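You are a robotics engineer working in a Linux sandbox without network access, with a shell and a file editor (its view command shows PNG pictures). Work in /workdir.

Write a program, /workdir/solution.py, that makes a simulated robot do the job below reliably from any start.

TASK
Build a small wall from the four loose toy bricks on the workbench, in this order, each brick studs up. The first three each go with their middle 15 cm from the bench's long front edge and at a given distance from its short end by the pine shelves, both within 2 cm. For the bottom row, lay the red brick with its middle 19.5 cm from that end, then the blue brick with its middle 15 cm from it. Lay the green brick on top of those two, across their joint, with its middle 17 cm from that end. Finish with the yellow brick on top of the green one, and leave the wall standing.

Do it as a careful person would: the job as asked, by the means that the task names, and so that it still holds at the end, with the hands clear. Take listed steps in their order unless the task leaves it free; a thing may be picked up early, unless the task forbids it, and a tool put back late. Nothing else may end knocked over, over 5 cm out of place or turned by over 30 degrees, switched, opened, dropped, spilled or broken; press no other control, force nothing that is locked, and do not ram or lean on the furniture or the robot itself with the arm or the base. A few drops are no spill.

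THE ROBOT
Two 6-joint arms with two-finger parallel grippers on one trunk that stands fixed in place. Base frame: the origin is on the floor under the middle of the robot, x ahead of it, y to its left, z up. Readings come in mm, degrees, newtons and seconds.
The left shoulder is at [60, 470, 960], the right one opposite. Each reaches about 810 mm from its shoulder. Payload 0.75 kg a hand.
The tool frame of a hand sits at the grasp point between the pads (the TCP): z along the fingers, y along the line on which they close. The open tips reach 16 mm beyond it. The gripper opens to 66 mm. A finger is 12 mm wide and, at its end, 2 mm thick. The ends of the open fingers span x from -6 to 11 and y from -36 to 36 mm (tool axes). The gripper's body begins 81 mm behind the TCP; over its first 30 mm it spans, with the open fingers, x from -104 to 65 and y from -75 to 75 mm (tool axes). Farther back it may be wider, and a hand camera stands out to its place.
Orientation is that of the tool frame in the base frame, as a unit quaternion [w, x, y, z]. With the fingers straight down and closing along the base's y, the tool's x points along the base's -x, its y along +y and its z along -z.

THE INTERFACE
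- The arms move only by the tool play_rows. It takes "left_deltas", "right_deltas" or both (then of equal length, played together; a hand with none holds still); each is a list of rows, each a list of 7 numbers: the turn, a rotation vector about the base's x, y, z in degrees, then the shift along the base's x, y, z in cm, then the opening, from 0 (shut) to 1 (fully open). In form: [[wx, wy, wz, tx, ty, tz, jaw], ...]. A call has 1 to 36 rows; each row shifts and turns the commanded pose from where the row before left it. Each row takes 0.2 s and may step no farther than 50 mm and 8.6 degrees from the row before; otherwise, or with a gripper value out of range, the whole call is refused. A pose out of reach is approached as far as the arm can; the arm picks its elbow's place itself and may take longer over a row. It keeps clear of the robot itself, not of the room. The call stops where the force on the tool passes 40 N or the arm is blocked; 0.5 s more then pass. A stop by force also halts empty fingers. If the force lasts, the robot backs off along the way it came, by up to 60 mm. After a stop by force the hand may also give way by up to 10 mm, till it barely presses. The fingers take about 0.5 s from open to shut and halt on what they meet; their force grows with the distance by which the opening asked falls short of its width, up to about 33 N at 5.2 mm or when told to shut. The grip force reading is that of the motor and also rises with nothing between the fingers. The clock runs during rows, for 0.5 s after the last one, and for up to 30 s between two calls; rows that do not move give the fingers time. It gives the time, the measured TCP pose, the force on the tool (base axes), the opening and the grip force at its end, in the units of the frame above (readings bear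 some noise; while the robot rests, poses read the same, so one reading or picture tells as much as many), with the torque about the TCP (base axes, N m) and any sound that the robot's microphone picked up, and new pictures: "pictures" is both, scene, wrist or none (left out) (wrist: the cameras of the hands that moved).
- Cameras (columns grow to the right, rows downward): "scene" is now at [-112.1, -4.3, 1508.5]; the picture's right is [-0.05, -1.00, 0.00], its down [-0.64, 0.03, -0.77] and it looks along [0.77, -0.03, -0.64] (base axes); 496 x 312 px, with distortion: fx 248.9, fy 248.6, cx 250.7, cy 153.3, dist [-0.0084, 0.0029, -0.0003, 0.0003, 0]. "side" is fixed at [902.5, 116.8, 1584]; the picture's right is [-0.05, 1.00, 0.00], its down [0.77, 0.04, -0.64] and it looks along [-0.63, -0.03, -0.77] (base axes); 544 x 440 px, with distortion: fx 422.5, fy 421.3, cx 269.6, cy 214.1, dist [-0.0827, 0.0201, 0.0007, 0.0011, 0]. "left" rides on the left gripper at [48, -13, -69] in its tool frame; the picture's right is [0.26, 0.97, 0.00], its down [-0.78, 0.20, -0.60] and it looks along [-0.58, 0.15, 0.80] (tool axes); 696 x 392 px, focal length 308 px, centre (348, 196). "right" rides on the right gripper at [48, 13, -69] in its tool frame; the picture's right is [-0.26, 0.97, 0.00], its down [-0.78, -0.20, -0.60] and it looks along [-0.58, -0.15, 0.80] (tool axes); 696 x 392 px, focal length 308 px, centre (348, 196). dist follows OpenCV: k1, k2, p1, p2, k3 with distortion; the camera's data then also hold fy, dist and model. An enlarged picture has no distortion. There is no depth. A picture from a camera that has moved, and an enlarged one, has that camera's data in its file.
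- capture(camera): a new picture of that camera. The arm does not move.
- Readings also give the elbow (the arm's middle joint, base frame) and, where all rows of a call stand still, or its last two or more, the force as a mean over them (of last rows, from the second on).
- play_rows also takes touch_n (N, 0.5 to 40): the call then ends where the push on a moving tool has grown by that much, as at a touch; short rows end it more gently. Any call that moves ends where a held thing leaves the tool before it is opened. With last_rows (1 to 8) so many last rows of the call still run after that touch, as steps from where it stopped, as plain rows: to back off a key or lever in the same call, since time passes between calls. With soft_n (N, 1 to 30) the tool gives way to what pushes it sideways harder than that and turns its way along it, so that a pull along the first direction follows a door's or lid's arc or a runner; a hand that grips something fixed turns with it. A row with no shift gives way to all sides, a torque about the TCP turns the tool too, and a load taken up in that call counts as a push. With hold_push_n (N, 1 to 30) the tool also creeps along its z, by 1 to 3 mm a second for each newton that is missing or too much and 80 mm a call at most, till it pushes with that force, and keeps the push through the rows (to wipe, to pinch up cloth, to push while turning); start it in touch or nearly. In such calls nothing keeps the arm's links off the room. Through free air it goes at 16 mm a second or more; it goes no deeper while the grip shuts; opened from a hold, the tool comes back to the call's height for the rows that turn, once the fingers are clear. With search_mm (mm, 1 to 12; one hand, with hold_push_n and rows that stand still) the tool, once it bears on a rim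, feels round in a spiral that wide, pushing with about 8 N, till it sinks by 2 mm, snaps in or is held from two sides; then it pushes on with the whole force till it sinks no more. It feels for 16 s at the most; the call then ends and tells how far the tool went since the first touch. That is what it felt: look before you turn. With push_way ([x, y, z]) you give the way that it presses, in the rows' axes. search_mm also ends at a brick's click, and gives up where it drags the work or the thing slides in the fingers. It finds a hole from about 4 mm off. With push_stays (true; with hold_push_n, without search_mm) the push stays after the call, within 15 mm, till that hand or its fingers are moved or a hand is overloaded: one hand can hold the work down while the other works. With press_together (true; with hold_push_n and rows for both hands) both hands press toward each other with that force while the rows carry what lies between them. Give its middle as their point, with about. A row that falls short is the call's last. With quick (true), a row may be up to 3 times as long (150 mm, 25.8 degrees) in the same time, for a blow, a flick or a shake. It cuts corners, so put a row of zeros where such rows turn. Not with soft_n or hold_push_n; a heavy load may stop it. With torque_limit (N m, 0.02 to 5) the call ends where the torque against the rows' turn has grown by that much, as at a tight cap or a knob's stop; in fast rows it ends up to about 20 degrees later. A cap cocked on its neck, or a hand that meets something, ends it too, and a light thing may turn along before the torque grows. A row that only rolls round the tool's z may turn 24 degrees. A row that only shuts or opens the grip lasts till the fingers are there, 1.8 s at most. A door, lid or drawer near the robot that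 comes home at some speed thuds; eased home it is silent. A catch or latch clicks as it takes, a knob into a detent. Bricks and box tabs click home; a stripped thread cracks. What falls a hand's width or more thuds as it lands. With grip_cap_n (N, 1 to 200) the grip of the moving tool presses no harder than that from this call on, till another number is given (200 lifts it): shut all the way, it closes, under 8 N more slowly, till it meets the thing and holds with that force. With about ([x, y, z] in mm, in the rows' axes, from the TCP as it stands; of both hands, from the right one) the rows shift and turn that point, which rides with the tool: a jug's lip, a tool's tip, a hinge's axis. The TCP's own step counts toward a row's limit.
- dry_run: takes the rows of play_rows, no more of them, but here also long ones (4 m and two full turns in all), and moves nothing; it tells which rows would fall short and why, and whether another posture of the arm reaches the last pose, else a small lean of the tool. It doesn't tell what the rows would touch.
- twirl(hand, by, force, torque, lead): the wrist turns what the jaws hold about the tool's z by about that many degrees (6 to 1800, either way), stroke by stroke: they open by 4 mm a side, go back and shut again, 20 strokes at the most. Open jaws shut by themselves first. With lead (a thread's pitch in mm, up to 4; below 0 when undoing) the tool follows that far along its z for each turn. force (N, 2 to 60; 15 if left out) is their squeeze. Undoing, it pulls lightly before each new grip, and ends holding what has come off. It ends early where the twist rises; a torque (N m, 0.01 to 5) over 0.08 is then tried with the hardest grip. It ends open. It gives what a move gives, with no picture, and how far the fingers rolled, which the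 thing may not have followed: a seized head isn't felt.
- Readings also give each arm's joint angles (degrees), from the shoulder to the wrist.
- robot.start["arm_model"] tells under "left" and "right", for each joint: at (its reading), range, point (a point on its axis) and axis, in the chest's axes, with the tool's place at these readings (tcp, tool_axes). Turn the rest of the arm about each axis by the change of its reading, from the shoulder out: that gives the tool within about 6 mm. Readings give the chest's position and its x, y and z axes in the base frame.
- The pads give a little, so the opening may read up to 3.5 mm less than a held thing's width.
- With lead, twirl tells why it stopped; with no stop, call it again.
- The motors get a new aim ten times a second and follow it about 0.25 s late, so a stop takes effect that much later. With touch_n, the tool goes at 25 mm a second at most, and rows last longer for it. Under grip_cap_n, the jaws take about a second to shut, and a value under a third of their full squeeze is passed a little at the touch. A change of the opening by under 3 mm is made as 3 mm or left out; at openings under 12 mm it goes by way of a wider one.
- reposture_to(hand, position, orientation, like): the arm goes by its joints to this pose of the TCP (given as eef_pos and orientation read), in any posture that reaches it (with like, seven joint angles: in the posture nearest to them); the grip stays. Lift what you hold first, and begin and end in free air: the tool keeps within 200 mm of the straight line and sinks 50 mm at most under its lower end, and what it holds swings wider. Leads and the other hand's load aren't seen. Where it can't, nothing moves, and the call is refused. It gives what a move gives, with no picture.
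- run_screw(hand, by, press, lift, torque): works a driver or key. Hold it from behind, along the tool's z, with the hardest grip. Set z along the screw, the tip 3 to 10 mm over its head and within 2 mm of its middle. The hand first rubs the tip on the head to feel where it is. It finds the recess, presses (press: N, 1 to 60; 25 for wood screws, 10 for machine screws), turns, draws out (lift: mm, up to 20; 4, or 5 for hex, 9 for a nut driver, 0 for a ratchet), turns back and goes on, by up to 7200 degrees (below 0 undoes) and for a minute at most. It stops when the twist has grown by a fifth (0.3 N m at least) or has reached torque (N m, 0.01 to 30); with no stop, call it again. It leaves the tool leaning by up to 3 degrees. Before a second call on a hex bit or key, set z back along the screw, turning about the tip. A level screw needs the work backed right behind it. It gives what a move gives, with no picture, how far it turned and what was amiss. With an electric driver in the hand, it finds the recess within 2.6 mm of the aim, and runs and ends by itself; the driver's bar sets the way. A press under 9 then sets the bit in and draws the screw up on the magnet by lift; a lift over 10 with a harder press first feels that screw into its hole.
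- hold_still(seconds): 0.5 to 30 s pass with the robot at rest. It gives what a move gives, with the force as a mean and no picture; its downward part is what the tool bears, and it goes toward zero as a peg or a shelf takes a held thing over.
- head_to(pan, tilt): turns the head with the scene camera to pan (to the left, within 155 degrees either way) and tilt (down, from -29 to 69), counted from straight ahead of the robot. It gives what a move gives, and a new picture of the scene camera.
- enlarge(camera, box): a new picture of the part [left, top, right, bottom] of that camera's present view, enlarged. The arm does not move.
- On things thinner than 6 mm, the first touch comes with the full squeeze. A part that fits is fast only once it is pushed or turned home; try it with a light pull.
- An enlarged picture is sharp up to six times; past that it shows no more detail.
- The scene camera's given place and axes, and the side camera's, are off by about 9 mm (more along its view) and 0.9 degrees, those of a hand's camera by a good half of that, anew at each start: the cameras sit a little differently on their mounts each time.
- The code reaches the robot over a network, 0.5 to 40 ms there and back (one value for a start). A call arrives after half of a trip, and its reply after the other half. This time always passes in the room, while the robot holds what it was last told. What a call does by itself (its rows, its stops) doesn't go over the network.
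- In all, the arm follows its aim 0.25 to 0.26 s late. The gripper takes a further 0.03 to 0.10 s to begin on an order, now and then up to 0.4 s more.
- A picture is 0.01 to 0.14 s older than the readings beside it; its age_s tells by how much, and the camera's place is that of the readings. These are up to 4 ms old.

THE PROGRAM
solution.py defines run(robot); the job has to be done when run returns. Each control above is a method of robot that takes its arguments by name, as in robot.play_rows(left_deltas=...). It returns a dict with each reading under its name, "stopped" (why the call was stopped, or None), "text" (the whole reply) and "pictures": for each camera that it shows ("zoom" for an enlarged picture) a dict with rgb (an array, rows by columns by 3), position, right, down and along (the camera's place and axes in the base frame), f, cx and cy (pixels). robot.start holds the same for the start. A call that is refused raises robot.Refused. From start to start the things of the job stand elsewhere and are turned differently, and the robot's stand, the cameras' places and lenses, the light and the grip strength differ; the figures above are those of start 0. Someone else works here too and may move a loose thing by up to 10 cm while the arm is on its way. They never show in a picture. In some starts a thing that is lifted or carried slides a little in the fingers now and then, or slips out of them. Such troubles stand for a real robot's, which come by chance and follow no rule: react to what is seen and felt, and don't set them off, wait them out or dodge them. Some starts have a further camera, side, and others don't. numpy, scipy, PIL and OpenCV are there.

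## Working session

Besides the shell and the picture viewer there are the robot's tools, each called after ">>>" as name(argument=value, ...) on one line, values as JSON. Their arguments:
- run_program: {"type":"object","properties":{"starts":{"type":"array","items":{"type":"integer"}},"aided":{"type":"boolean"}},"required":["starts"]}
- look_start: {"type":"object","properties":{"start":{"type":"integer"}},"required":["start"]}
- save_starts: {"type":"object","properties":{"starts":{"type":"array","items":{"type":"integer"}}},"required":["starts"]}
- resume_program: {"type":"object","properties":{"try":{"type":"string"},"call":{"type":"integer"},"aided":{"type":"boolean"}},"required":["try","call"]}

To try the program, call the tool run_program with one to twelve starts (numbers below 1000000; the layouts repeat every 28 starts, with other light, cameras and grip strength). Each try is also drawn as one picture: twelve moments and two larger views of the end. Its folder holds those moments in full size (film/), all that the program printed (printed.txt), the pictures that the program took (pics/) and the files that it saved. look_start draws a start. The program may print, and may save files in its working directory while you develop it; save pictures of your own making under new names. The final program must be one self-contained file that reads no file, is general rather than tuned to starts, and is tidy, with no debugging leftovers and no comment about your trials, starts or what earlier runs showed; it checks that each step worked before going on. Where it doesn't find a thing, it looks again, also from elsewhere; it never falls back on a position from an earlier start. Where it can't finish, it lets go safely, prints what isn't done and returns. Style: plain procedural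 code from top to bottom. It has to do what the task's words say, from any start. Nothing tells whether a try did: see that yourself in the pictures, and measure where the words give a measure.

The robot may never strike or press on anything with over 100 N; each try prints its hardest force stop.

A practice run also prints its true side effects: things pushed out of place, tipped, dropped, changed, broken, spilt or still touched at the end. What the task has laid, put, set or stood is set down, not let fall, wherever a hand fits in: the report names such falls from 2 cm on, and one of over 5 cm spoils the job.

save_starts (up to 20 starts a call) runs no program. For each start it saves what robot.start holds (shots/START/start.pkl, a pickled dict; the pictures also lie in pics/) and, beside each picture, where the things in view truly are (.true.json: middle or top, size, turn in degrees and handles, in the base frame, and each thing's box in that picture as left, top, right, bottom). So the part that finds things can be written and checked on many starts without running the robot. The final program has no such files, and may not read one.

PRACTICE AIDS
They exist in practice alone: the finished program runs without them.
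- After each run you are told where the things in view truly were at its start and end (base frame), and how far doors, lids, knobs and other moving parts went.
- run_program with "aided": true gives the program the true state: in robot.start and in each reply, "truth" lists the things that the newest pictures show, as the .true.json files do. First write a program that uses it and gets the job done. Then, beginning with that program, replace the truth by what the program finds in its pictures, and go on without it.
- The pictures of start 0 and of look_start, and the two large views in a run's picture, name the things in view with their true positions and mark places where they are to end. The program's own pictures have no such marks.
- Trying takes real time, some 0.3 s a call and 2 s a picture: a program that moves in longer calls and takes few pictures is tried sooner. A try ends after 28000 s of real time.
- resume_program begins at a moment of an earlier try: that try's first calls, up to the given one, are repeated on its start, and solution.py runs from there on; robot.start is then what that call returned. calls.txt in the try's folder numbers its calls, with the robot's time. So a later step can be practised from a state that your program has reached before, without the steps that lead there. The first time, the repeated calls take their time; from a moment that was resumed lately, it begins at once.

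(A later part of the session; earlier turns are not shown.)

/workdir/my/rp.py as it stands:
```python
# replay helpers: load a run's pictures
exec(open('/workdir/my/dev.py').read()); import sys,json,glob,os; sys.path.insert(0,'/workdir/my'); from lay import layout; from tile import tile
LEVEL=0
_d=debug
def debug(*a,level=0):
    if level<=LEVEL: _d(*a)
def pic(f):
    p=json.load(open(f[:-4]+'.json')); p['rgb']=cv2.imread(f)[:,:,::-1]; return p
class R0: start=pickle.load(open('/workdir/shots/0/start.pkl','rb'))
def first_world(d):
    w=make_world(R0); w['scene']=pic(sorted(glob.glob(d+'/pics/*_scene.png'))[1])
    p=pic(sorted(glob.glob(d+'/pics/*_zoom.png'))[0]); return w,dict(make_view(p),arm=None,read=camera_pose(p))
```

```bash
cd /workdir && cat my/parts/60_plan.py my/parts/90_debug.py
```

```text
# ---------------------------------------------------------------- planning

def hand_points(arm, opening):
    """Points on the fingertips, and on the rest of the hand that can meet something, in the tool frame."""
    def fingers(lengths):
        return np.vstack([np.array(finger_pieces(opening, length))[:, ::2].reshape(-1, 3) for length in lengths])

    knuckles = box((-28, -opening / 2 - 28, -56), (28, opening / 2 + 28, -46))
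    rail = list(itertools.product((-20, 22), np.linspace(-75, 75, 11), (-100, -72)))
    camera = apply(inv(arm["given_mount"]), box((-9, -9, -18), (9, 9, 0)))
    far_side, wrist = box((-104, -24, -130), (-60, 24, -88)), box((-35, -35, -230), (35, 35, -160))
    return fingers((0, 5, 11, 18)), np.vstack([fingers((27, 38, 50)), knuckles, rail, camera, far_side, wrist])


def distance_map(plan):
    """Signed distance from the marked cells of a plan."""
    return (cv2.distanceTransform(1 - plan, cv2.DIST_L2, 5) - cv2.distanceTransform(plan, cv2.DIST_L2, 5)).clip(-500, 500)


def brick_layers(world, colours):
    """For each of these bricks, its height and the distances from its footprint."""
    layers = []
    for colour in colours:
        corners = bench_place(world, apply(brick_pose(world, colour), brick_points()))
        plan = np.zeros(MAP_SIZE, np.uint8)
        cv2.fillConvexPoly(plan, cv2.convexHull(np.round(corners[:, 1::-1] + MAP_RIM).astype(np.int32)), 1)
        layers.append((corners[:, 2].max(), distance_map(plan)))
    return layers


def clutter_layers(world):
    shelves = np.zeros(MAP_SIZE, np.uint8)
    shelves[:MAP_RIM, MAP_RIM + SHELF_SETBACK:] = 1
    return [(CLUTTER_HEIGHT, distance_map(world["clutter"])), (1000.0, distance_map(shelves))]


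def placed(world, poses, points):
    """The bench places of a set of points at each of many poses."""
    poses = np.asarray(poses)
    return bench_place(world, points @ poses[..., :3, :3].swapaxes(-1, -2) + poses[..., None, :3, 3])


def clearance(places, layers):
    """How near each set of places comes to the obstacles; below zero where it is inside one."""
    cells = np.clip(np.round(places[..., :2] + MAP_RIM).astype(int), 0, np.array(MAP_SIZE) - 1)
    least = np.full(places.shape[:-2], 500.0)
    for height, distances in layers:
        aside, above = distances[cells[..., 0], cells[..., 1]], places[..., 2] - height
        gaps = np.where((aside > 0) & (above > 0), np.hypot(aside, above), np.maximum(aside, above))
        least = np.minimum(least, gaps.min(-1))
    return least


def posture_cost(arm, tools):
    """How awkward each tool pose is for the arm; infinite where it is out of reach."""
    upper, fore, hand = arm["links"]
    fingers = tools[..., :3, 2]
    wrist = tools[..., :3, 3] - hand * fingers - arm["shoulder"]
    distance = norm(wrist, axis=-1)
    out = wrist / distance[..., None]
    across = np.cross((0, 0, 1), out)
    across /= norm(across, axis=-1, keepdims=True)
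    elbow = np.degrees(np.arccos(np.clip((distance ** 2 - upper ** 2 - fore ** 2) / (2 * upper * fore), -1, 1)))
    dip = np.arccos(np.clip((fore ** 2 + distance ** 2 - upper ** 2) / (2 * fore * distance), -1, 1))[..., None]
    forearm = np.cos(dip) * out + np.sin(dip) * np.cross(across, out)
    hinge = np.cross(forearm, fingers)
    hinge /= norm(hinge, axis=-1, keepdims=True) + 1e-9
    bend, twist, roll, tilt = (np.degrees(np.arccos(np.clip(np.sum(a * b, -1), -1, 1))) for a, b in (
        (forearm, fingers), (hinge, across), (hinge, tools[..., :3, 1]), (fingers, np.array([0, 0, -1]))))
    cost = (3 * ramp(elbow, 50, 22) ** 2 + 12 * ramp(elbow, 34, 14) + 2 * ramp(bend, 35, 15) ** 2 + ramp(twist, 35, 80) ** 2
            + 1.5 * ramp(roll, 60, 150) ** 2 + 2 * ramp(tilt, 22, 52) ** 2 + 0.2 * ramp(tilt, 15, 0))
    return np.where((elbow > 14) & (bend > 15) & (bend < 118) & (twist < 80) & (roll < 150), cost, np.inf)


def hand_cost(world, arm, tools, opening, bricks, clutter):
    """The cost of having the hand at each tool pose, for its posture and for what it comes near."""
    cost = posture_cost(arm, tools)
    able = np.isfinite(cost)
    tips, rest = hand_points(arm, opening)
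    places = placed(world, tools[able], np.vstack([tips, rest]))
    to_bricks, to_clutter = clearance(places, bricks), clearance(places, clutter)
    to_bench = places[:, len(tips):, 2].min(-1)
    cost[able] += np.where((to_bricks > 1.5) & (to_clutter > -8) & (to_bench > 4) & (places[..., 2].min(-1) > 0),
                           5 * ramp(to_bricks, 10, 0) ** 2 + 3 * ramp(to_bench, 14, 4) ** 2
                           + 5 * (np.maximum(12 - to_clutter, 0) / 12) ** 2, np.inf)
    return cost


def grasp_options(face):
    """Ways to hold a brick that lies on a face.

    Each has the tool's pose in the brick's frame, twice as the brick's ends are alike, the width
    between the fingers, and a cost for gripping off the middle to reach farther."""
    options, upright = [], face == FACES[0]
    for heading in (0, 90) if upright else (0, 90, 180, 270):
        depth, size, tall = np.abs(rotation((0, 0, heading)) @ rotation(face)).round() @ (LENGTH, WIDTH, HEIGHT)
        slides = (0, 0.2, 0.33) if upright else (0, 0.2) if size > HEIGHT else ()
        for tilt, slide in itertools.product(range(0 if upright else -35, 56, 5), slides):
            tip = (-slide * depth, 0, tall - 9.5 + 5 * np.sin(np.radians(abs(tilt))))
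            tool = inv(resting(face)) @ flat_pose(0, 0, 0, heading) @ pointing(tip, 0, tilt)
            options.append(dict(tools=np.array([tool, flat_pose(0, 0, 0, 180) @ tool]), size=size, cost=14 * slide ** 2))
    return options


def grasp_costs(world, options, poses, colours, room=JAW_ROOM):
    """The cost of each grasp of a brick at each pose, among these bricks: [pose, arm, option, end]."""
    bricks, clutter, poses = brick_layers(world, colours), clutter_layers(world), np.array(poses)[:, None]
    return np.array([[option["cost"] + hand_cost(world, arm, poses @ option["tools"], option["size"] + room, bricks, clutter)
                      for option in options] for arm in world["arms"]]).transpose(2, 0, 1, 3)


def pick_costs(world, colour, options, others):
    """The cost of each way to pick a brick up: [skew, arm, option, end]. Ways that failed cost more."""
    where, sizes = brick_pose(world, colour), np.array([[option["size"]] for option in options])
    costs = np.array([grasp_costs(world, options, [where @ skewed(where, skew)], others, JAW_ROOM + abs(skew) / 3)[0]
                      + abs(skew) * (0.15 + sizes / 200) for skew in SKEWS])
    for failed in world["failures"]:
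        alike = [failed["colour"] == colour and min(norm(difference(failed["grasp"], tool)[3:]) for tool in option["tools"]) < 12
                 for option in options]
        costs[:, [arm is failed["arm"] for arm in world["arms"]].index(True), alike] += 0.7
    return costs


def skewed(where, skew):
    """The turn of a brick about the vertical through its middle, in its own frame."""
    return pose(MIDDLE, rotation(skew * where[2, :3])) @ pose(-MIDDLE)


def to_site(places):
    """How far each set of bench places stays from the wall and the room that the fingers need at its ends."""
    low = (FROM_END["blue"] - LENGTH / 2 - FINGER_ROOM - 16, FROM_FRONT - WIDTH / 2 - 4)
    high = (FROM_END["red"] + LENGTH / 2 + 14, FROM_FRONT + WIDTH / 2 + 4)
    return norm(places[..., :2] - places[..., :2].clip(low, high), axis=-1).min(-1)


def free_spots(world, colours, turn):
    """Poses where a brick so turned can be put down for a while, with a cost for each."""
    grid = itertools.product(range(50, 420, 30), range(45, 230, 25), range(0, 360 if any(turn) else 180, 30))
    poses = np.array([on_bench(world, from_end, from_front, 0, yaw) for from_end, from_front, yaw in grid]) @ resting(turn)
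    places = placed(world, poses, brick_points(10))
    to_edge, to_wall = places[..., :2].min((-1, -2)), to_site(places)
    to_things = clearance(places, brick_layers(world, colours) + clutter_layers(world))
    cost = ramp(to_edge, 50, 20) + ramp(to_wall, 70, 20) + 2 * ramp(to_things, 50, 15) ** 2
    good = (to_edge > 20) & (to_wall > 20) & (to_things > 15)
    return poses[good], cost[good]


def righting_spots(world, colours, face):
    """Free spots with a tipped brick rolled on toward studs up, fully or far enough to settle there."""
    axis, poses, costs = np.array(face) / norm(face), [], []
    for angle in (90, -90, 100, -100, 110, -110) if norm(face) > 90 else (0, 15, 30):
        spots, cost = free_spots(world, colours, angle * axis)
        poses.append(spots)
        costs.append(cost + abs(angle) % 90 / 10)
    return np.concatenate(poses), np.concatenate(costs)


def plan_move(world, colour, laid, ignored=(), aside=False):
    """The first move of the cheapest way to get a brick to the wall, with up to two stops for a new grip.

    For a tipped brick the aim is to right it. With aside, the first move has to end at a free spot."""
    others = [other for other in other_bricks(world, colour) if other not in ignored]
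    where = brick_pose(world, colour)
    face = face_of(where)
    options = grasp_options(face)
    picks = pick_costs(world, colour, options, others)
    if face == FACES[0]:
        near_wall = [] if aside else [other for other in others if other not in laid]
        spots, ends = [None], grasp_costs(world, options, [wall_pose(world, colour, laid)], near_wall)
        onward = ends + (np.inf if aside else 0)
    else:
        spots, cost = righting_spots(world, others, face)
        onward = ends = grasp_costs(world, options, spots, others) + cost[:, None, None, None]
    pick, finish = picks.min((0, 3))[..., None], ends.min((0, 3), initial=np.inf)
    if np.isfinite(pick).any() and (pick + onward).min(initial=np.inf) > EXTRA_MOVE:
        poses, cost = free_spots(world, others, face)
        stops = grasp_costs(world, options, poses, others)
        for _ in range(2):
            via = stops + (cost + EXTRA_MOVE + (stops.min(-1) + finish).min((1, 2)).clip(max=40))[:, None, None, None]
            finish = np.minimum(finish, via.min((0, 3), initial=np.inf))
        onward, spots = np.concatenate([onward, via]), list(spots) + list(poses)
    total = pick + onward
    if not np.isfinite(total).any():
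        return dict(cost=np.inf)
    spot, arm, option, _ = np.unravel_index(np.argmin(total), total.shape)
    skew, end = divmod(np.argmin(picks[:, arm, option]), 2)
    return dict(cost=total.min(), colour=colour, arm=world["arms"][arm], spot=spots[spot], size=options[option]["size"],
                opening=options[option]["size"] + JAW_ROOM + abs(SKEWS[skew]) / 3,
                grasp=skewed(where, SKEWS[skew]) @ options[option]["tools"][end])


def plan_sweep(world, colour):
    """For a brick that can't be gripped where it lies: how to hook one finger behind it and sweep it nearer."""
    where = brick_pose(world, colour)
    middle, points, clutter = apply(where, MIDDLE), apply(where, brick_points(2)), clutter_layers(world)
    itself, others = brick_layers(world, [colour]), brick_layers(world, other_bricks(world, colour))
    grid = np.r_[middle[:2], bench_height(world)] + list(itertools.product(range(-28, 29, 2), range(-28, 29, 2), [12]))
    inward = (points[norm(points - grid[:, None], axis=2).argmin(1)] - grid) * (1, 1, 0)
    plans = [dict(cost=np.inf)]
    for arm, side, swing, tilt in itertools.product(world["arms"], (1, -1), (0, 10, 20, 35, 50), (25, 40, 50, 55, 58)):
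        heading = bearing(middle - arm["shoulder"]) + side * swing
        way = rotation((0, 0, heading + side * 115))[:, 0]
        behind = (inward @ way > 0.6 * norm(inward, axis=1)) & (inward @ (middle - arm["shoulder"]) < 0)
        spots = grid[behind & (clearance(bench_place(world, grid + 12 * way)[:, None], itself) < -1.5)]
        if not len(spots):
            continue
        tools = np.array([pointing(spot, heading, tilt) for spot in spots]) @ pose((0, side * FULL_OPENING / 2, 0))
        swept = placed(world, shifted(where, SWEEP * way), brick_points())
        costs = (hand_cost(world, arm, tools, FULL_OPENING, itself + others, clutter) - swing / 6
                 + hand_cost(world, arm, shifted(tools, SWEEP * way), FULL_OPENING, others, clutter) / 2
                 + 8 * ramp(min(clearance(swept, others + clutter), swept[:, :2].min()), 10, -10))
        plans.append(dict(cost=costs.min(), colour=colour, arm=arm, opening=FULL_OPENING, push=SWEEP * way,
                          grasp=inv(where) @ tools[np.argmin(costs)]))
    return min(plans, key=lambda plan: plan["cost"])


def plan_closing(world, arm, laid):
    """How to slide the blue brick on to its place with the outer face of the shut fingers set square to it."""
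    where = brick_pose(world, "blue")
    along = bench_pose(world["state"])[:3, 0]
    turn = tool_pose(arm, world["state"])[:3, :3]
    face = turn @ (0, np.sign(turn[:, 1] @ along), FINGER_TAPER)
    start = where[:3, 3] - (LENGTH / 2 + SHUT_FINGER + 5) * along + (0, 0, HEIGHT - 1)
    tool = pose(start, rotation((0, 0, bearing(along) - bearing(face))) @ turn) @ pose((0, 0, 8) - TIP)
    to_go = (wall_pose(world, "blue", laid) - where)[:3, 3] @ along
    return dict(colour="blue", arm=arm, opening=0, push=(to_go + 5) * along, grasp=inv(where) @ tool)


def wall_pose(world, colour, laid):
    """Where a brick belongs, lined up with those of the wall that it lies beside or on."""
    places = {other: bench_place(world, brick_pose(world, other)[:3, 3])[:2] for other in laid}
    under = [place for other, place in places.items() if ROW[other] == ROW[colour] - 1]
    place = np.mean(under, axis=0) if under else np.array([FROM_END[colour], FROM_FRONT])
    if colour == "blue" and laid:
        place = (min(place[0], place[0] + places["red"][0] - FROM_END["red"]), places["red"][1])
    return on_bench(world, *place, ROW[colour] * HEIGHT)


def laid_bricks(world, before):
    """The bricks that were set down and lie as the task asks, in its order; those that did before get more leeway."""
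    laid = []
    for colour in COLOURS:
        if colour not in world["bricks"] or colour not in world["set_down"]:
            break
        where, leeway = brick_pose(world, colour), 1.3 if colour in before else 1.0
        off = inv(wall_pose(world, colour, laid)) @ where
        asked = norm(bench_place(world, where[:3, 3])[:2] - (FROM_END[colour], FROM_FRONT)) * (colour != "yellow")
        errors = (asked, *off[:3, 3], lean_of(off), wrap(yaw_of(off), 180))
        if np.any(np.abs(errors) > leeway * np.array([11.5, 11.5 if colour == "blue" else 7, 5, 4, 6, 7])):
            break
        laid.append(colour)
    return laid


def next_move(world, laid):
    """Clears the wall's site; then takes the next brick, or one that is in its way. None if nothing can be done."""
    colour = COLOURS[len(laid)]
    loose = [other for other in other_bricks(world, colour) if other not in laid]
    on_site = [other for other in loose if to_site(placed(world, brick_pose(world, other), brick_points())) < 8]
    wanted = [other for other in on_site + [colour] if not is_covered(world, other)] or loose
    for brick in wanted:
        plan = plan_move(world, brick, laid, aside=bool(on_site) or brick != colour)
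        best = plan["cost"]
        for other in loose + [colour]:
            if other != brick and best > 3 * EXTRA_MOVE and not is_covered(world, other):
                cost = plan_move(world, brick, laid, [other], bool(on_site))["cost"] + 1.5 * EXTRA_MOVE
                clearing = plan_move(world, other, laid, aside=True) if cost < best else dict(cost=np.inf)
                if np.isfinite(clearing["cost"]):
                    best, plan = cost, clearing
        if np.isinf(best):
            plan = plan_sweep(world, brick)
        if np.isfinite(plan["cost"]):
            return plan
    return None



import pickle, time, traceback
np.set_printoptions(precision=1, suppress=True, linewidth=200)
DBG = dict(n=0, out=None, t=0, sounds=[])
def debug(*a, level=0):
    if DBG['out'] is None: print(*a)
    else: print(level, '%5.1f' % DBG['t'], *a, file=DBG['out'], flush=True)
def debug_fit(world, view, colour, fit, tag='sight'):
    im = view.setdefault('dbg', view['rgb'][:, :, ::-1].astype(np.uint8).copy())
    debug('    fit', tag, colour, fit and (round(fit['share'], 2).item(), int(fit['count']), round(fit['score'])), level=2)
    if fit:
        p, n, o = edge_points(view, BRICK, fit['pose'], blockers(world, view, colour))
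        for x, oo in zip(project(view, apply(fit['pose'], p)), o): im[int(round(x[1])), int(round(x[0]))] = (255, 255, 255) if oo else (255, 0, 255)
    if view['arm'] is None and view['f'] > 900: debug_view(world, view)
def debug_view(world, view):
    DBG['n'] += 1
    if DBG['out']:
        cv2.imwrite('v%03d.jpg' % DBG['n'], view.get('dbg', view['rgb'][:, :, ::-1].astype(np.uint8)), [cv2.IMWRITE_JPEG_QUALITY, 88]); debug('   view', DBG['n'], *(['%s%s' % (c[0], bench_place(world, brick_pose(world, c)[:3, 3])[:2]) for c in world['bricks']] if view['arm'] else []), level=1)
def debug_truth(world, arm):
    if 'truth' not in world['robot'].start: return
    t = world['robot'].capture(camera=arm['hand'])['truth']; t = t['things'] if isinstance(t, dict) else t
    debug('TRUTH tip', bench_place(world, apply(tool_pose(arm, world['state']), TIP)), *[(bench_place(world, x['centre']), x['yaw']) for x in t if x['name'] == 'building block'][:2])
def debug_survey(world, view):
    debug_view(world, view)
    debug('survey', DBG['n'], 'bench', world['state'][SLOT['bench']], *['%s %s %.0f/%.0f' % (c[0], bench_place(world, brick_pose(world, c)[:3, 3]), wrap(yaw_of(brick_pose(world, c)) - world['state'][SLOT['bench'][3]], 180), lean_of(brick_pose(world, c))) for c in COLOURS if c in world['bricks']])
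    if DBG['out']: pickle.dump({k: (np.packbits(v) if k == 'clutter' else v) for k, v in world.items() if k not in ('robot', 'scene')}, open('w%03d.pkl' % DBG['n'], 'wb'))
def debug_plan(world, plan, laid):
    if plan is None: return debug('PLAN none')
    g = plan['grasp']
    if 'push' in plan: return debug('PLAN sweep', plan['colour'], plan['arm']['hand'], 'tilt %.0f' % (180 - lean_of(g)), apply(g, TIP), plan['push'], round(plan['cost']))
    debug('PLAN', len(laid), plan['colour'], plan['arm']['hand'], 'size', plan['size'], 'tilt %.0f' % (180 - lean_of(g)), 'slide %.0f room %.0f' % (norm(apply(g, TIP)[:2]), plan['opening'] - plan['size']), 'cost %.1f' % plan['cost'],
          'wall' if plan['spot'] is None else (bench_place(world, plan['spot'][:3, 3]).round().tolist(), round(yaw_of(plan['spot']) - 45), round(lean_of(plan['spot']))))
def debug_reply(world, arm, reply):
    DBG['t'] = reply['time']
    if reply['stopped']: debug('STOPPED', reply['stopped'][:90], arm['force'], arm['width'])
    debug('     J', arm['joints'].round(2).tolist(), 'off', (arm['joints'] - arm['aim']).round(2).tolist(), 'lag', (arm['lag'] * lag_scale(arm, arm['joints'])).round(2).tolist(), level=3)
    for line in reply['text'].split('\n'):
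        if not line.startswith(('time', 'left', 'right', 'chest', 'head', 'stop')): debug('TEXT', line[:200])
real_run = run
def run(robot):
    DBG['out'] = open('dbg.txt', 'w'); t = time.process_time()
    if 'left' not in robot.start['pictures'] or 'scene' not in robot.start['pictures']:
        s0 = dict(robot.start); s0.update({k: v for k, v in robot.hold_still(seconds=0.5).items() if k != 'arm_model'})
        s0['pictures'] = {c: robot.capture(camera=c)['pictures'][c] for c in ('left', 'right', 'scene')}
        for h in ('left', 'right'):
            m = s0['arm_model'][h]; pic = s0['pictures'][h]
            t0 = pose(s0["chest position"], np.array(s0["chest axes"]).T) @ pose(m['tcp'], np.array(m['tool_axes']).T)
            t1 = pose(s0[h + '_eef_pos'], Rotation.from_quat(np.roll(s0[h + '_orientation'], -1)).as_matrix())
            c = t0 @ inv(t1) @ camera_pose(pic)
            pic.update(position=c[:3, 3], right=c[:3, 0], down=c[:3, 1], along=c[:3, 2])
        class W:
            start = s0
            def __getattr__(self, k): return getattr(R, k)
        R, robot = robot, W()
    try: real_run(robot)
    except Exception: debug('CRASH', traceback.format_exc()); raise
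    debug('cpu', round(time.process_time() - t))
```

```bash
cd /workdir && cat my/parts/20_vision.py my/parts/40_survey.py
```

```text
# ---------------------------------------------------------------- pictures

def camera_pose(picture):
    axes = np.array([picture["right"], picture["down"], picture["along"]], float).T
    return pose(picture["position"], Rotation.from_matrix(axes).as_matrix())


def make_view(picture):
    """A picture with its lens and, for each pixel, how much it looks like each brick rather than like wood."""
    rgb = cv2.GaussianBlur(np.asarray(picture["rgb"], np.float32), (0, 0), 0.7)
    hue, saturation, value = cv2.split(cv2.cvtColor(rgb / 255, cv2.COLOR_RGB2HSV))
    hue = np.where(hue > 300, hue - 360, hue)
    woody = (hue > 20) & (hue < 45) & (saturation > 0.15) & (saturation < 0.68) & (value > 0.3) & (value < 0.98)
    wood = float(np.median(hue[woody])) if woody.sum() > 500 else 32.0
    vivid = ramp(saturation * value, 0.02, 0.055) * ramp(saturation + 0.3 * value, 0.28, 0.38)
    bands = dict(red=(-35, -25, 0.38 * wood, 0.66 * wood), yellow=(wood + 3, wood + 7, 62, 70),
                 green=(60, 80, 170, 185), blue=(180, 195, 255, 275))
    like = {name: (vivid * ramp(hue, a, b) * ramp(hue, d, c)).astype(np.float32)
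            for name, (a, b, c, d) in bands.items()}
    coolness = (rgb[..., 2] - rgb[..., 0]) / (rgb[..., 2] + rgb[..., 0] + 10)  # in warm light, shaded blue is black
    like["blue"] = np.maximum(like["blue"], 0.45 * ramp(coolness, -0.17, -0.05) * ramp(value, 0.8, 0.6))
    return dict(rgb=rgb, like=like, value=value, f=float(picture["f"]), size=rgb.shape[1::-1],
                centre=np.array([picture["cx"], picture["cy"]], float) - 0.5)


def project(view, points):
    return view["f"] * points[..., :2] / np.maximum(points[..., 2:], 1) + view["centre"]


def rays(view, pixels):
    flat = (np.asarray(pixels, float) - view["centre"]) / view["f"]
    return np.concatenate([flat, np.ones_like(flat[..., :1])], -1)


def in_picture(view, pixels, margin=0):
    return np.all((pixels >= margin) & (pixels <= np.array(view["size"]) - 1 - margin), -1)


def sample(image, pixels):
    grid = pixels.reshape(len(pixels), -1, 2).astype(np.float32)
    values = cv2.remap(image, grid, None, cv2.INTER_LINEAR, borderMode=cv2.BORDER_REPLICATE)
    return values.reshape(pixels.shape[:-1] + image.shape[2:])


def silhouette(view, body, where):
    """The pixels that a body covers; where is its pose in the camera's frame."""
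    mask = np.zeros(view["size"][::-1], np.uint8)
    for piece in apply(where, body["corners"]):
        if piece[:, 2].min() > 5:
            hull = cv2.convexHull(np.round(16 * project(view, piece)).astype(np.int32))
            cv2.fillConvexPoly(mask, hull, 1, shift=4)
    return mask


def edge_points(view, body, where, others=()):
    """Points on the body's visible edges, their normals in the picture, and which are on its outline."""
    eye = inv(where)[:3, 3]
    facing = np.einsum("esk,ek->es", body["sides"], eye - body["ends"][:, 0]) > 0
    points, normals = [np.zeros((0, 3))], [np.zeros((0, 2))]
    for start, end in body["ends"][facing.any(1)]:
        a, b = project(view, apply(where, [start, end]))
        length = norm(b - a)
        if length > 4:
            count = int(min(length / 4, 2 + norm(end - start) / 1.5))
            points.append(start + np.outer((np.arange(count) + 1) / (count + 1), end - start))
            normals.append(np.tile([(a[1] - b[1]) / length, (b[0] - a[0]) / length], (count, 1)))
    points, normals = np.vstack(points), np.vstack(normals)
    seen = apply(where, points)
    keep = in_picture(view, project(view, seen), 3) & (seen[:, 2] > 10) & ~is_hidden(points, eye, body)
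    for other, place in others:
        back = inv(place)
        keep &= ~is_hidden(apply(back, seen), back[:3, 3], other)
    points, normals, seen = points[keep], normals[keep], seen[keep]
    aside = 1.5 * np.c_[normals, np.zeros(len(normals))] * seen[:, 2:] / view["f"]
    before, after = (is_hidden(apply(inv(where), 3 * (seen + way * aside)), eye, body) for way in (-1, 1))
    return points, np.where((after & ~before)[:, None], -normals, normals), before != after


def find_edges(view, like, pixels, normals, outline, reach, plain=0.1):
    """How far along each normal the body's edge lies in the picture, how clear it is, and its colour's likeness.

    Glossy faces mirror the bench, so an edge without the body's colour still counts for the plain share."""
    steps = np.arange(-int(reach) - 5, int(reach) + 6)
    along = normals[:, ::-1] * (1, -1)
    grid = (pixels[:, None, None] + steps[:, None, None] * normals[:, None, None]
            + np.array([-1.5, 0, 1.5])[:, None] * along[:, None, None])
    colours, likeness = sample(view["rgb"], grid).mean(2), sample(like, grid).mean(2)
    change = colours[:, 5:-3] - colours[:, 3:-5]
    strength = norm(change - 0.5 * change.mean(2, keepdims=True), axis=2)
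    count = strength.shape[1]
    inside = sum(likeness[:, k:k + count] for k in (0, 1, 2)) / 3
    outside = sum(likeness[:, k:k + count] for k in (6, 7, 8)) / 3
    fitting = np.where(outline[:, None], np.maximum((plain + (1 - plain) * inside) * (1 - outside), 0.1 * inside),
                       plain + (1 - plain) * np.minimum(inside, outside))
    peaks = (strength[:, 1:-1] >= strength[:, :-2]) & (strength[:, 1:-1] > strength[:, 2:])
    clear = (fitting * strength / (strength + 1 + 0.04 * colours[:, 4:-4].mean(2)))[:, 1:-1] * peaks
    best = np.argmax(clear * (1 - 0.4 * (steps[5:-5] / (reach + 1)) ** 2), 1)
    rows = np.arange(len(best))
    left, top, right = (strength[rows, best + k] for k in range(3))
    between = np.clip(0.5 * (right - left) / np.maximum(2 * top - left - right, 1e-6), -0.5, 0.5)
    return steps[5:-5][best] + between, clear[rows, best], (inside - outside)[rows, best]


def pose_slopes(view, where, points, normals):
    """How each edge point moves along its normal, in pixels, as the body is nudged."""
    seen = apply(where, points)
    pull = np.c_[normals, -np.sum(normals * seen[:, :2], 1) / seen[:, 2]] * view["f"] / seen[:, 2:]
    pull = pull @ where[:3, :3]
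    return np.c_[pull, np.radians(np.cross(points, pull))]


def fit_brick(view, colour, guess, doubt, others=(), reaches=(4, 3, 2, 1.5, 1, 0.7, 0.5, 0.5)):
    """Fits the brick's edges to the picture, starting from a guess with six standard deviations.

    Gives its pose in the camera's frame, the information that the picture holds about that pose,
    how much of its outline was found, and a score for all its edges, those of the studs too; or None."""
    where, prior = guess, np.diag(1 / np.square(np.asarray(doubt, float)))
    for reach in reaches:
        points, normals, outline = edge_points(view, BRICK, where, others)
        if outline.sum() < 10:
            return None
        if reach > 1:
            points, normals, outline = points[outline], normals[outline], outline[outline]
        span = max(2.0, reach * view["f"] / where[2, 3])
        pixels = project(view, apply(where, points))
        gaps, clear, tint = find_edges(view, view["like"][colour], pixels, normals, outline, span, 0.3 if reach > 1 else 0.55)
        slopes, step = pose_slopes(view, where, points, normals), np.zeros(6)
        for _ in range(4):
            misses = gaps - slopes @ step
            weights = clear / (1 + (misses / (0.3 * span)) ** 2) * min(1, 60 / len(gaps)) / (0.3 * span) ** 2
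            information = slopes.T @ (weights[:, None] * slopes)
            step = solve(information + prior, slopes.T @ (weights * gaps) + prior @ difference(where, guess))
        where = nudged(where, step)
    found = (clear > 0.2) & (np.abs(misses) < max(1.2, 0.6 * span))
    return dict(pose=where, information=information, share=found[outline].mean(), count=found[outline].sum(),
                tint=tint[outline].mean(), score=np.sum(clear * ramp(np.abs(misses), 1.6, 0.6) - 0.25))


def search_brick(view, colour, guesses, doubt, others):
    """Slides the silhouettes of some guesses with a common middle over the picture, then fits the best one."""
    middle = apply(guesses[0], MIDDLE)
    if middle[2] < 30 or not in_picture(view, project(view, middle), -40):
        return None
    free = np.ones(view["size"][::-1], np.float32)
    for other, place in others:
        if norm(apply(place, other["corners"].mean((0, 1)))) < norm(middle):
            free[silhouette(view, other, place) > 0] = 0
    scale = view["f"] / middle[2]
    half, reach = int(36 * scale), int(3 * max(doubt[:3]) * scale) + 2
    corner = np.round(project(view, middle)) - half
    size = (2 * (half + reach),) * 2
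    cut = np.c_[np.eye(2), reach - corner]
    like, free = (cv2.warpAffine(image, cut, size) for image in (view["like"][colour] * free, free))
    window = dict(view, centre=view["centre"] - corner, size=(2 * half, 2 * half))
    best = (0.08, None, None)
    for guess in guesses:
        inner = silhouette(window, BRICK, guess).astype(np.float32)
        wider = cv2.dilate(inner, np.ones((2 * int(4 * scale) + 1,) * 2, np.uint8))
        score = (cv2.matchTemplate(like, 3 * inner - wider, cv2.TM_CCORR)
                 - cv2.matchTemplate(free, inner, cv2.TM_CCORR)) / max(inner.sum(), 1)
        _, top, _, spot = cv2.minMaxLoc(score)
        if top > best[0]:
            best = (top, guess, project(view, middle) + np.array(spot) - reach)
    _, where, target = best
    if where is None:
        return None
    spread = np.diag(np.r_[np.square(doubt[:3]), 0, 0, 0])
    for _ in range(3):
        slopes = pose_slopes(view, where, np.array([MIDDLE, MIDDLE]), np.eye(2))
        miss = target - project(view, apply(where, MIDDLE))
        where = nudged(where, spread @ slopes.T @ solve(slopes @ spread @ slopes.T, miss))
    return fit_brick(view, colour, where, doubt, others)


def best_fit(fits):
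    """The best of those fits that found most of the brick's outline and its colour within it, or None."""
    good = [fit for fit in fits if fit and fit["share"] > 0.65 and fit["count"] >= 12 and fit["tint"] > 0.12]
    return max(good, key=lambda fit: fit["score"], default=None)


def track_brick(view, colour, guess, doubt, others):
    """The best fit of a brick near a guess, going by its colour or by its edges alone; or None."""
    return best_fit([search_brick(view, colour, [guess], doubt, others), fit_brick(view, colour, guess, doubt, others)])


def fit_held(view, colour, mount, grip, others):
    """The best fit of a brick that sat in the fingers with this grip and may have slid, swung or turned since.

    A fit at the old grip is preferred, and counts even where glare has washed out the brick's colour."""
    closing = np.abs(grip[1, :3])
    doubt = np.r_[3 - 2 * closing, 2.5 + 5.5 * closing]
    same = fit_brick(view, colour, mount @ grip, doubt, others, (1.5, 1, 0.7, 0.5, 0.5))
    grips = [pitched(grip, angle) for angle in range(-60, 61, 12)] + [grip @ flat_pose(0, 0, 0, skew) for skew in SKEWS[1:]]
    fits = [search_brick(view, colour, [mount @ other], doubt, others) for other in grips]
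    fits.append(fit_brick(view, colour, mount @ grip, doubt, others))
    return best_fit(fits + [same and dict(same, score=1.2 * same["score"] + 3, tint=1)])


def fit_fingers(shots, guess):
    """The tool's pose in its camera's frame, from views of the dark fingers at several openings."""
    def tips(view, opening, where):
        points, normals, outline = edge_points(view, solid(finger_pieces(opening, 30)), where)
        keep = outline & (points[:, 2] > TIP[2] - 26)
        return points[keep], normals[keep]

    darks = [ramp(view["value"] / np.percentile(view["value"], 75), 0.6, 0.4).astype(np.float32) for view, _ in shots]
    trials = np.array(list(itertools.product(np.arange(-18, 19, 1.5), repeat=3)))
    score = -1e-4 * np.sum(trials ** 2, 1)
    for (view, opening), dark in zip(shots, darks):
        points, normals = tips(view, opening, guess)
        pixels = project(view, apply(guess, points + trials[:, None]))
        dark = cv2.GaussianBlur(dark, (0, 0), 3)
        score += (sample(dark, pixels - 5 * normals) - sample(dark, pixels + 5 * normals)).mean(1)
    where = guess @ pose(trials[np.argmax(score)])
    prior = np.diag(1 / np.square([6, 6, 6, 0.3, 0.3, 0.3]))
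    for span in (10, 7, 5, 3, 2, 2):
        information, pull, found = prior.copy(), prior @ difference(where, guess), []
        for (view, opening), dark in zip(shots, darks):
            points, normals = tips(view, opening, where)
            pixels = project(view, apply(where, points))
            gaps, clear, _ = find_edges(view, dark, pixels, normals, np.ones(len(points), bool), span)
            slopes = pose_slopes(view, where, points, normals)
            weights = 0.3 * clear / ((0.3 * span) ** 2 + gaps ** 2)
            information += slopes.T @ (weights[:, None] * slopes)
            pull += slopes.T @ (weights * gaps)
            found.extend((clear > 0.2) & (np.abs(gaps) < 1))
        where = nudged(where, solve(information, pull))
    return where if np.mean(found) > 0.6 else None


# ---------------------------------------------------------------- looking with the head

def turn_head(world, target):
    way = np.asarray(target, float) - world["scene"]["position"]
    pan, tilt = np.degrees([np.arctan2(way[1], way[0]), np.arctan2(-way[2], norm(way[:2]))])
    reply = world["robot"].head_to(pan=float(pan), tilt=float(np.clip(tilt, 0, 68)))
    world["scene"] = reply["pictures"]["scene"]


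def head_view(world, target, focal_length):
    """An enlarged picture from the head around a point."""
    scene = world["scene"]
    size = np.array(scene["rgb"].shape[1::-1], float)
    half = size / 2 / np.clip(focal_length / scene["f"], 1.1, 6)
    seen = apply(inv(nudged(camera_pose(scene), world["state"][SLOT["head"]])), target)
    middle = np.clip(scene["f"] * seen[:2] / seen[2] + (scene["cx"], scene["cy"]), half, size - half)
    picture = world["robot"].enlarge(camera="scene", box=np.r_[middle - half, middle + half].tolist())["pictures"]["zoom"]
    return dict(make_view(picture), arm=None, read=camera_pose(picture))


def bare_top(view, region):
    """The largest patch, within a region of the picture, that has the colour of the region's brighter part."""
    hue, saturation, value = cv2.split(cv2.cvtColor(view["rgb"] / 255, cv2.COLOR_RGB2HSV))
    bright = region & (value > 0.68 * np.percentile(value[region], 85))
    alike = (np.abs(wrap(hue - np.median(hue[bright]))) < 9) & (saturation > 0.6 * np.median(saturation[bright]))
    top = cv2.morphologyEx((bright & alike).astype(np.uint8), cv2.MORPH_OPEN, np.ones((5, 5), np.uint8))
    count, labels, stats, _ = cv2.connectedComponentsWithStats(top)
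    return labels == 1 + (np.argmax(stats[1:, cv2.CC_STAT_AREA]) if count > 1 else 0)


def ground_of(world, view):
    """For each pixel of a view, the point of the bench's plane that it shows."""
    return on_plane(view, world["state"], np.dstack(np.meshgrid(*map(np.arange, view["size"]))))


def to_pixels(world, view, ground):
    """Where points of the bench's plane, given by x and y, show in a view."""
    return project(view, apply(inv(view_pose(view, world["state"])), np.insert(ground, 2, bench_height(world), axis=-1)))


def first_drop(world, view, starts, outward, reach):
    """How far outward from a row of points the top first turns darker, and by how much it does all along the row."""
    depths = np.arange(0, reach, 1.0)
    pixels = to_pixels(world, view, starts[:, None] + depths[:, None] * outward)
    light = np.log(sample(view["rgb"], pixels)[..., :2].mean(2) + 5)
    level = np.percentile(light, 70, axis=0)
    first = np.argmax(level[:-8] - level[8:] > 0.13)
    near = slice(max(first - 2, 0), first + 12)
    drops = np.median((light[:, :-4] - light[:, 4:]) * in_picture(view, pixels[:, 4:]), axis=0)[near]
    if drops.max() < 0.07:
        return 0.0, 0.0
    return np.average(depths[2:-2][near], weights=(drops - 0.6 * drops.max()).clip(0)), drops.max()


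def corner_from(world, view, middle):
    """From a point on the top: the corner that points at the robot and the directions of its left and right edges."""
    edges = []
    for angle in np.arctan2(-middle[1], -middle[0]) + np.radians(np.arange(-85, 86)):
        outward, along = np.array([[np.cos(angle), np.sin(angle)], [-np.sin(angle), np.cos(angle)]])
        edges.append((outward, *first_drop(world, view, middle + np.outer(range(-100, 101, 10), along), outward, 600)))
    pairs = [(first, second) for k, first in enumerate(edges) for second in edges[k + 88:k + 93]]
    outwards, depths, drops = zip(*max(pairs, key=lambda pair: pair[0][2] * pair[1][2]))
    return (middle + solve(outwards, depths), -outwards[1], -outwards[0]) if min(drops) > 0 else None


def rough_corner(world, view):
    """Seeks the corner from points all over the bare top, and takes the one on which most searches agree."""
    ground = ground_of(world, view)
    near = np.all([norm(ground - arm["shoulder"], axis=2) < 1.1 * arm["links"].sum() for arm in world["arms"]], axis=0)
    if not near.any():
        return None
    room = cv2.distanceTransform(bare_top(view, near).astype(np.uint8), cv2.DIST_L2, 5)
    starts = ground[room >= 0.5 * room.max()][:, :2]
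    found = list(filter(None, (corner_from(world, view, start) for start in starts[::len(starts) // 8 + 1])))
    votes = [sum(norm(other[0] - corner) < 10 for other in found) for corner, _, _ in found]
    return found[np.argmax(votes)] if max(votes, default=0) >= 3 else None


def trace_edge(world, view, corner, along, inward):
    """Two pixels, far apart, on an edge of the top."""
    spans = np.arange(50, 350, 40)
    rows = corner + 25 * inward + (spans[:, None] + np.arange(-20, 21, 2))[..., None] * along
    depths, drops = np.transpose([first_drop(world, view, row, -inward, 45) for row in rows])
    lines = [np.polyfit(spans[[a, b]], depths[[a, b]], 1) for a, b in itertools.combinations(range(len(spans)), 2)]
    good = max(((np.abs(np.polyval(line, spans) - depths) < 1.2) & (drops > 0) for line in lines), key=np.sum)
    if good.sum() < 4:
        return None
    ends, line = spans[good][[0, -1]], np.polyfit(spans[good], depths[good], 1)
    return to_pixels(world, view, corner + np.outer(ends, along) + np.outer(25 - np.polyval(line, ends), inward))


def find_bench(world, view):
    """Measures the corner where the front edge, on the left, meets the short end by the shelves."""
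    rough = rough_corner(world, view)
    if rough is None:
        return False
    corner, along, inward = rough
    front, end = trace_edge(world, view, corner, along, inward), trace_edge(world, view, corner, inward, along)
    if front is None or end is None:
        return False
    world["state"][SLOT["bench"][[0, 1, 3]]] = (*corner, bearing(along))

    def misfit(state):
        points = apply(inv(bench_pose(state)), on_plane(view, state, np.vstack([front, end])))
        return np.r_[points[:2, 1] - ROUNDING, points[2:, 0]]

    return correct(world, misfit, 0.5 * np.eye(4), view_parts(view))


def on_bench(world, from_end, from_front, height=0.0, yaw=0.0):
    return bench_pose(world["state"]) @ flat_pose(from_end, -from_front, height, yaw)


def bench_place(world, points):
    """Distances from the short end and the front edge, and height over the top."""
    return apply(inv(bench_pose(world["state"])), points) * (1, -1, 1)


def overview(world):
    return head_view(world, on_bench(world, 200, 130)[:3, 3], 560)


def map_clutter(world, view):
    """A plan of the bench top, a millimetre a cell, that marks all but bare wood and the bricks."""
    hue, saturation, value = cv2.split(cv2.cvtColor(cv2.GaussianBlur(view["rgb"], (0, 0), 1) / 255, cv2.COLOR_RGB2HSV))
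    places = bench_place(world, ground_of(world, view))[..., :2]
    top = bare_top(view, np.all((places > 0) & (places < (450, 300)), axis=2))
    usual_hue, usual_saturation, usual_value = (np.median(channel[top]) for channel in (hue, saturation, value))
    off_hue = np.abs(wrap(hue - usual_hue))
    strange = ((value < 0.45 * usual_value) | ((off_hue > 9) & (value < 0.9))
               | ((off_hue > 3) & (saturation > usual_saturation + 0.06))
               | ((saturation < 0.5 * usual_saturation) & (value < usual_value))).astype(np.uint8)
    back = inv(view_pose(view, world["state"]))
    for colour in world["bricks"]:
        strange[cv2.dilate(silhouette(view, BRICK, back @ brick_pose(world, colour)), np.ones((9, 9), np.uint8)) > 0] = 0
    cells = np.stack(np.meshgrid(*(np.arange(size) - MAP_RIM for size in MAP_SIZE), [0], indexing="ij"), -1)[:, :, 0]
    pixels = project(view, apply(back @ bench_pose(world["state"]), cells * (1, -1, 1)))
    plan = (sample(strange.astype(np.float32), pixels) > 0.5) | ~in_picture(view, pixels)
    plan = (plan & (cells[..., :2].min(-1) > 5)).astype(np.uint8)
    plan = cv2.morphologyEx(plan, cv2.MORPH_OPEN, np.ones((13, 13), np.uint8))
    return cv2.morphologyEx(plan, cv2.MORPH_CLOSE, np.ones((31, 31), np.uint8))


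def colour_patches(world, view, colour):
    """Places on the bench, in reach, where a brick-sized patch of this colour shows; likeliest first."""
    _, _, stats, centres = cv2.connectedComponentsWithStats((view["like"][colour] > 0.5).astype(np.uint8))
    eye = view_pose(view, world["state"])[:3, 3]
    patches = []
    for area, centre in zip(stats[1:, cv2.CC_STAT_AREA], centres[1:]):
        if area < 25:
            continue
        place = on_plane(view, world["state"], centre, HEIGHT / 2)
        size = area * (norm(place - eye) / view["f"]) ** 2 / (1.1 * LENGTH * WIDTH)
        spare = max(arm["links"].sum() - norm(place - arm["shoulder"]) for arm in world["arms"])
        if 0.25 < size < 2.5 and spare > 0 and bench_place(world, place)[:2].min() > -12:
            patches.append((abs(np.log(size)) - min(spare, 100) / 200, place))
    return [place for _, place in sorted(patches, key=lambda patch: patch[0])[:3]]


def rows_at(world, colour, place):
    """The rows in which a brick could rest with its middle over a place: on the bench or on another brick."""
    under = [brick_pose(world, other) for other in other_bricks(world, colour)]
    return {0} | {round((lowest(where) - bench_height(world)) / HEIGHT) + 1 for where in under
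                  if norm(apply(where, brick_points())[:, :2] - place[:2], axis=1).min() < 8}


def recognise(world, view, colour, place):
    """The best fit of a brick, lying in any way, to a patch of colour seen at a place; with its row."""
    back, others = inv(view_pose(view, world["state"])), blockers(world, view, colour)
    pixel, fits = project(view, apply(back, place)), []
    for row, turn in itertools.product(range(4), FACES + LEANS):
        rest = shifted(resting(turn), (0, 0, row * HEIGHT))
        middle = on_plane(view, world["state"], pixel, apply(rest, MIDDLE)[2])
        if row in rows_at(world, colour, middle):
            guesses = [back @ flat_pose(*middle[:2], bench_height(world), yaw) @ rest for yaw in range(0, 180, 12)]
            fit = search_brick(view, colour, guesses, (6, 6, 6, 6, 6, 6), others)
            fit = fit and fit_brick(view, colour, fit["pose"], (40, 40, 40, 8, 8, 8), others)
            fits.append(fit and dict(fit, row=row, score=fit["score"] * (1.15 if turn == FACES[0] else 1)))
    return best_fit(fits)


def start_tracking(world, view, colour, fit):
    """Enters a newly found brick in the filter: lying flat in a row if the picture allows it, else as seen."""
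    where = view_pose(view, world["state"]) @ fit["pose"]
    middle, pixel = apply(where, MIDDLE), project(view, apply(fit["pose"], MIDDLE))
    for row in [fit["row"]] + sorted(rows_at(world, colour, middle) - {fit["row"]}) + [fit["row"]]:
        lowered = shifted(where, on_plane(view, world["state"], pixel, row * HEIGHT + middle[2] - lowest(where)) - middle)
        set_brick(world, colour, laid_flat(lowered, lowest(lowered)), (100, 100, 0.1, 0.1, 0.1, 30))
        if take_in(world, view, colour, fit):
            return
    if lean_of(where @ inv(resting(face_of(where)))) > LEAST_LEAN:
        set_brick(world, colour, lowered, (100, 100, 5, 20, 20, 30))
        take_in(world, view, colour, fit)


def passes_by(world, view, place, where):
    """Whether the line of sight to a place runs through or just past a brick."""
    eye = view_pose(view, world["state"])[:3, 3]
    return norm(np.cross(apply(where, MIDDLE) - eye, place - eye)) < LENGTH / 2 * norm(place - eye)


def find_brick(world, view, colour, elsewhere=False):
    """Searches a whole view for a brick, with close-ups where it is the head's; tells whether it was found."""
    for place in colour_patches(world, view, colour):
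        if view["arm"] and norm(place - view_pose(view, world["state"])[:3, 3]) > HAND_SIGHT:
            continue
        if elsewhere and colour in world["bricks"] and passes_by(world, view, place, brick_pose(world, colour)):
            continue
        close = view if view["arm"] else head_view(world, place, 1500)
        fit = recognise(world, close, colour, place)
        debug_fit(world, close, colour, fit, "recognise")
        if fit and fit["share"] > 0.75 and fit["count"] >= 20 and fit["score"] > 0.55 * fit["count"]:
            start_tracking(world, close, colour, fit)
            return True
    return False


def is_covered(world, colour):
    """Whether another brick lies on this one."""
    offsets = [apply(brick_pose(world, other), MIDDLE) - apply(brick_pose(world, colour), MIDDLE) for other in world["bricks"]]
    return any(offset[2] > HEIGHT / 2 and norm(offset[:2]) < LENGTH - 5 for offset in offsets)


def survey(world):
    """Checks every brick with the head, finds those that are not where they were, and maps the clutter."""
    view = overview(world)
    for colour in COLOURS:
        known = colour in world["bricks"]
        if known and sight_brick(world, head_view(world, brick_pose(world, colour)[:3, 3], 1500), colour):
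            continue
        if not find_brick(world, view, colour) and known and not is_covered(world, colour):
            del world["bricks"][colour]
    world["clutter"] = map_clutter(world, view)
    debug_survey(world, view)
```

```bash
cd /workdir && cat my/ed.py && cat my/x_tip.py my/x_drop.py && cat my/o3.py && cat my/lg.sh
```

```text
import re,glob
def swap(name,new):
    """replace top-level def name by new text"""
    for f in sorted(glob.glob('/workdir/my/parts/*.py')):
        if 'debug' in f and name=='run': continue
        s=open(f).read()
        m=re.search(r'^def %s\(.*?(?=^\S|\Z)'%name,s,re.S|re.M)
        if m:
            tail='\n\n\n' if m.end()<len(s) else '\n\n'
            open(f,'w').write(s[:m.start()]+(new.strip('\n')+tail if new.strip() else '')+s[m.end():]); return
    raise SystemExit('no def '+name)
def sub(a,b):
    hits=[f for f in glob.glob('/workdir/my/parts/*.py') if a in open(f).read()]
    if len(hits)!=1 or open(hits[0]).read().count(a)!=1: raise SystemExit('bad match %r %s'%(a,hits))
    s=open(hits[0]).read(); open(hits[0],'w').write(s.replace(a,b))
def tip(world, colour, turns):
    survey(world); where = brick_pose(world, colour); others = other_bricks(world, colour); options = grasp_options(face_of(where))
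    picks = pick_costs(world, colour, options, others); S = [free_spots(world, others, t) for t in turns]; spots, cost = (np.concatenate(x) for x in zip(*S))
    total = picks.min((0, 3))[..., None] + grasp_costs(world, options, spots, others) + cost[:, None, None, None]
    spot, arm, option, _ = np.unravel_index(np.argmin(total), total.shape); skew, end = divmod(np.argmin(picks[:, arm, option]), 2)
    plan = dict(cost=total.min(), colour=colour, arm=world["arms"][arm], spot=spots[spot], size=options[option]["size"], opening=options[option]["size"] + JAW_ROOM + abs(SKEWS[skew]) / 3, grasp=skewed(where, SKEWS[skew]) @ options[option]["tools"][end])
    debug_plan(world, plan, [])
    if not np.isfinite(plan['cost']): return
    if not plan['arm']['calibrated']: calibrate(world, plan['arm']); park(world, plan['arm'])
    debug('TIPPED', make_move(world, plan, [])); park(world, plan['arm'])

def lean_on(world, colour, other, off, yaw):
    survey(world); plan = plan_move(world, colour, [], aside=True); arm = plan['arm']
    if not arm['calibrated']: calibrate(world, arm); park(world, arm)
    if pick(world, arm, plan):
        g = brick_pose(world, other) @ flat_pose(*off, 16, yaw); where = holding_at(world, arm, [g], 0, [])
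        travel(world, arm, shifted(where @ inv(arm['grip']), (0, 0, 8))); settle(world, arm, where @ inv(arm['grip']), (2, 2)); arm['held'] = None; set_jaws(world, arm, 66); rise(world, arm, 25)
    park(world, arm)
def real_run(robot):
    world = make_world(robot); locate_bench(world); survey(world); calibrate(world, world['arms'][0]); park(world, world['arms'][0])
    side = [(a, 0, 0) for a in (70, 80, -70, -80)]
    for colour, turns in (('red', side), ('red', [(a, 0, 0) for a in (150, -150, 165, -165)])): tip(world, colour, turns)
    lean_on(world, 'blue', 'yellow', (0, 13), 0)
    world['bricks'].clear(); debug('BUILD'); debug(build_wall(world))
_travel = travel
INJ = dict(n=0, rng=None)
def travel(world, arm, target):
    if INJ['rng'] is None: INJ['rng'] = np.random.default_rng(int(abs(world['robot'].start['pictures']['scene']['position'][0]) * 1000) + SEED)
    rng = INJ['rng']
    if not arm['held'] or INJ['n'] >= 3 or rng.random() > 0.55: return _travel(world, arm, target)
    INJ['n'] += 1; kind = rng.choice(KINDS); debug('INJECT', kind, arm['held'], arm['width'])
    if kind == 'near':
        _travel(world, arm, shifted(target, np.r_[rng.normal(0, 11, 2), 10]))
    else:
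        spots, cost = free_spots(world, world['bricks'], FACES[0]); d = norm((spots[:, :3, 3] - arm['shoulder'])[:, :2], axis=1)
        tilt = 180 - lean_of(inv(arm['grip'])); spot = spots[np.argmin(cost + d / 60)][:3, 3]; dist = norm((spot - arm['shoulder'])[:2])
        for new, h in ((tilt - 60, 40), (tilt - 50, 40), (tilt + 55, 70)):
            t = toward(world, arm, spot, dist, h, new)
            if np.isfinite(posture_cost(arm, t)): _travel(world, arm, t); debug('   tilt', round(tilt), round(new)); break
    set_jaws(world, arm, arm['width'] + 12); set_jaws(world, arm, 0)
    return False
SEED = 0; KINDS = ['near', 'near', 'tip']
# planner over all layouts with true brick poses and one measured clutter map
exec(open('my/rp.py').read())
W=pickle.load(open(sorted(glob.glob('runs/008_start1/w*.pkl'))[0],'rb')); clut=np.unpackbits(W['clutter']).reshape(MAP_SIZE)
def true_world(i):
    w=make_world(R0); c,B=layout(i); w['state'][SLOT['bench']]=(c[0]-4.2,c[1]+4.2,860,45); w['set_down']=set(COLOURS); w['clutter']=clut
    for col,t in zip(COLOURS,B): set_brick(w,col,flat_pose(*t['centre'][:2],860,t['yaw']),[1]*6)
    return w
def solve_world(w):
    laid=[]; s=''; T=0
    for k in range(14):
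        laid=laid_bricks(w,laid)
        if len(laid)==4: break
        t=time.time(); p=next_move(w,laid); T=max(T,time.time()-t)
        if p is None: s+=' NONE'; break
        s+=' %s%s%s%d%s%s(%.0f)'%(p['colour'][0].upper() if p['spot'] is None else p['colour'][0],'<' if p['arm']['hand']=='left' else '>','l' if p['size']>30 else 'w',round(180-lean_of(brick_pose(w,p['colour'])@p['grasp'])),'s'*bool(norm(apply(p['grasp'],TIP)[:2])>1),'k'*int(round((p['opening']-p['size']-13)*.3)),p['cost'])
        wh=wall_pose(w,p['colour'],laid) if p['spot'] is None else laid_flat(p['spot'],860)
        set_brick(w,p['colour'],wh,[1]*6)
    return s+' %.0fs'%T
def one(i): return '%2d'%i+solve_world(true_world(i))
if __name__=='__main__':
    from multiprocessing import Pool
    for r in Pool().map(one,range(28)): print(r)
#!/bin/bash
# short log: plans and troubles
for d in "$@"; do echo "== $d"; grep -E '^0|Error|File' $d/dbg.txt | grep -v -E 'survey|extents|gripped|mount|down at' | cut -c3-170 | sed -E 's/\.0( |,|\])/\1/g'; done
```

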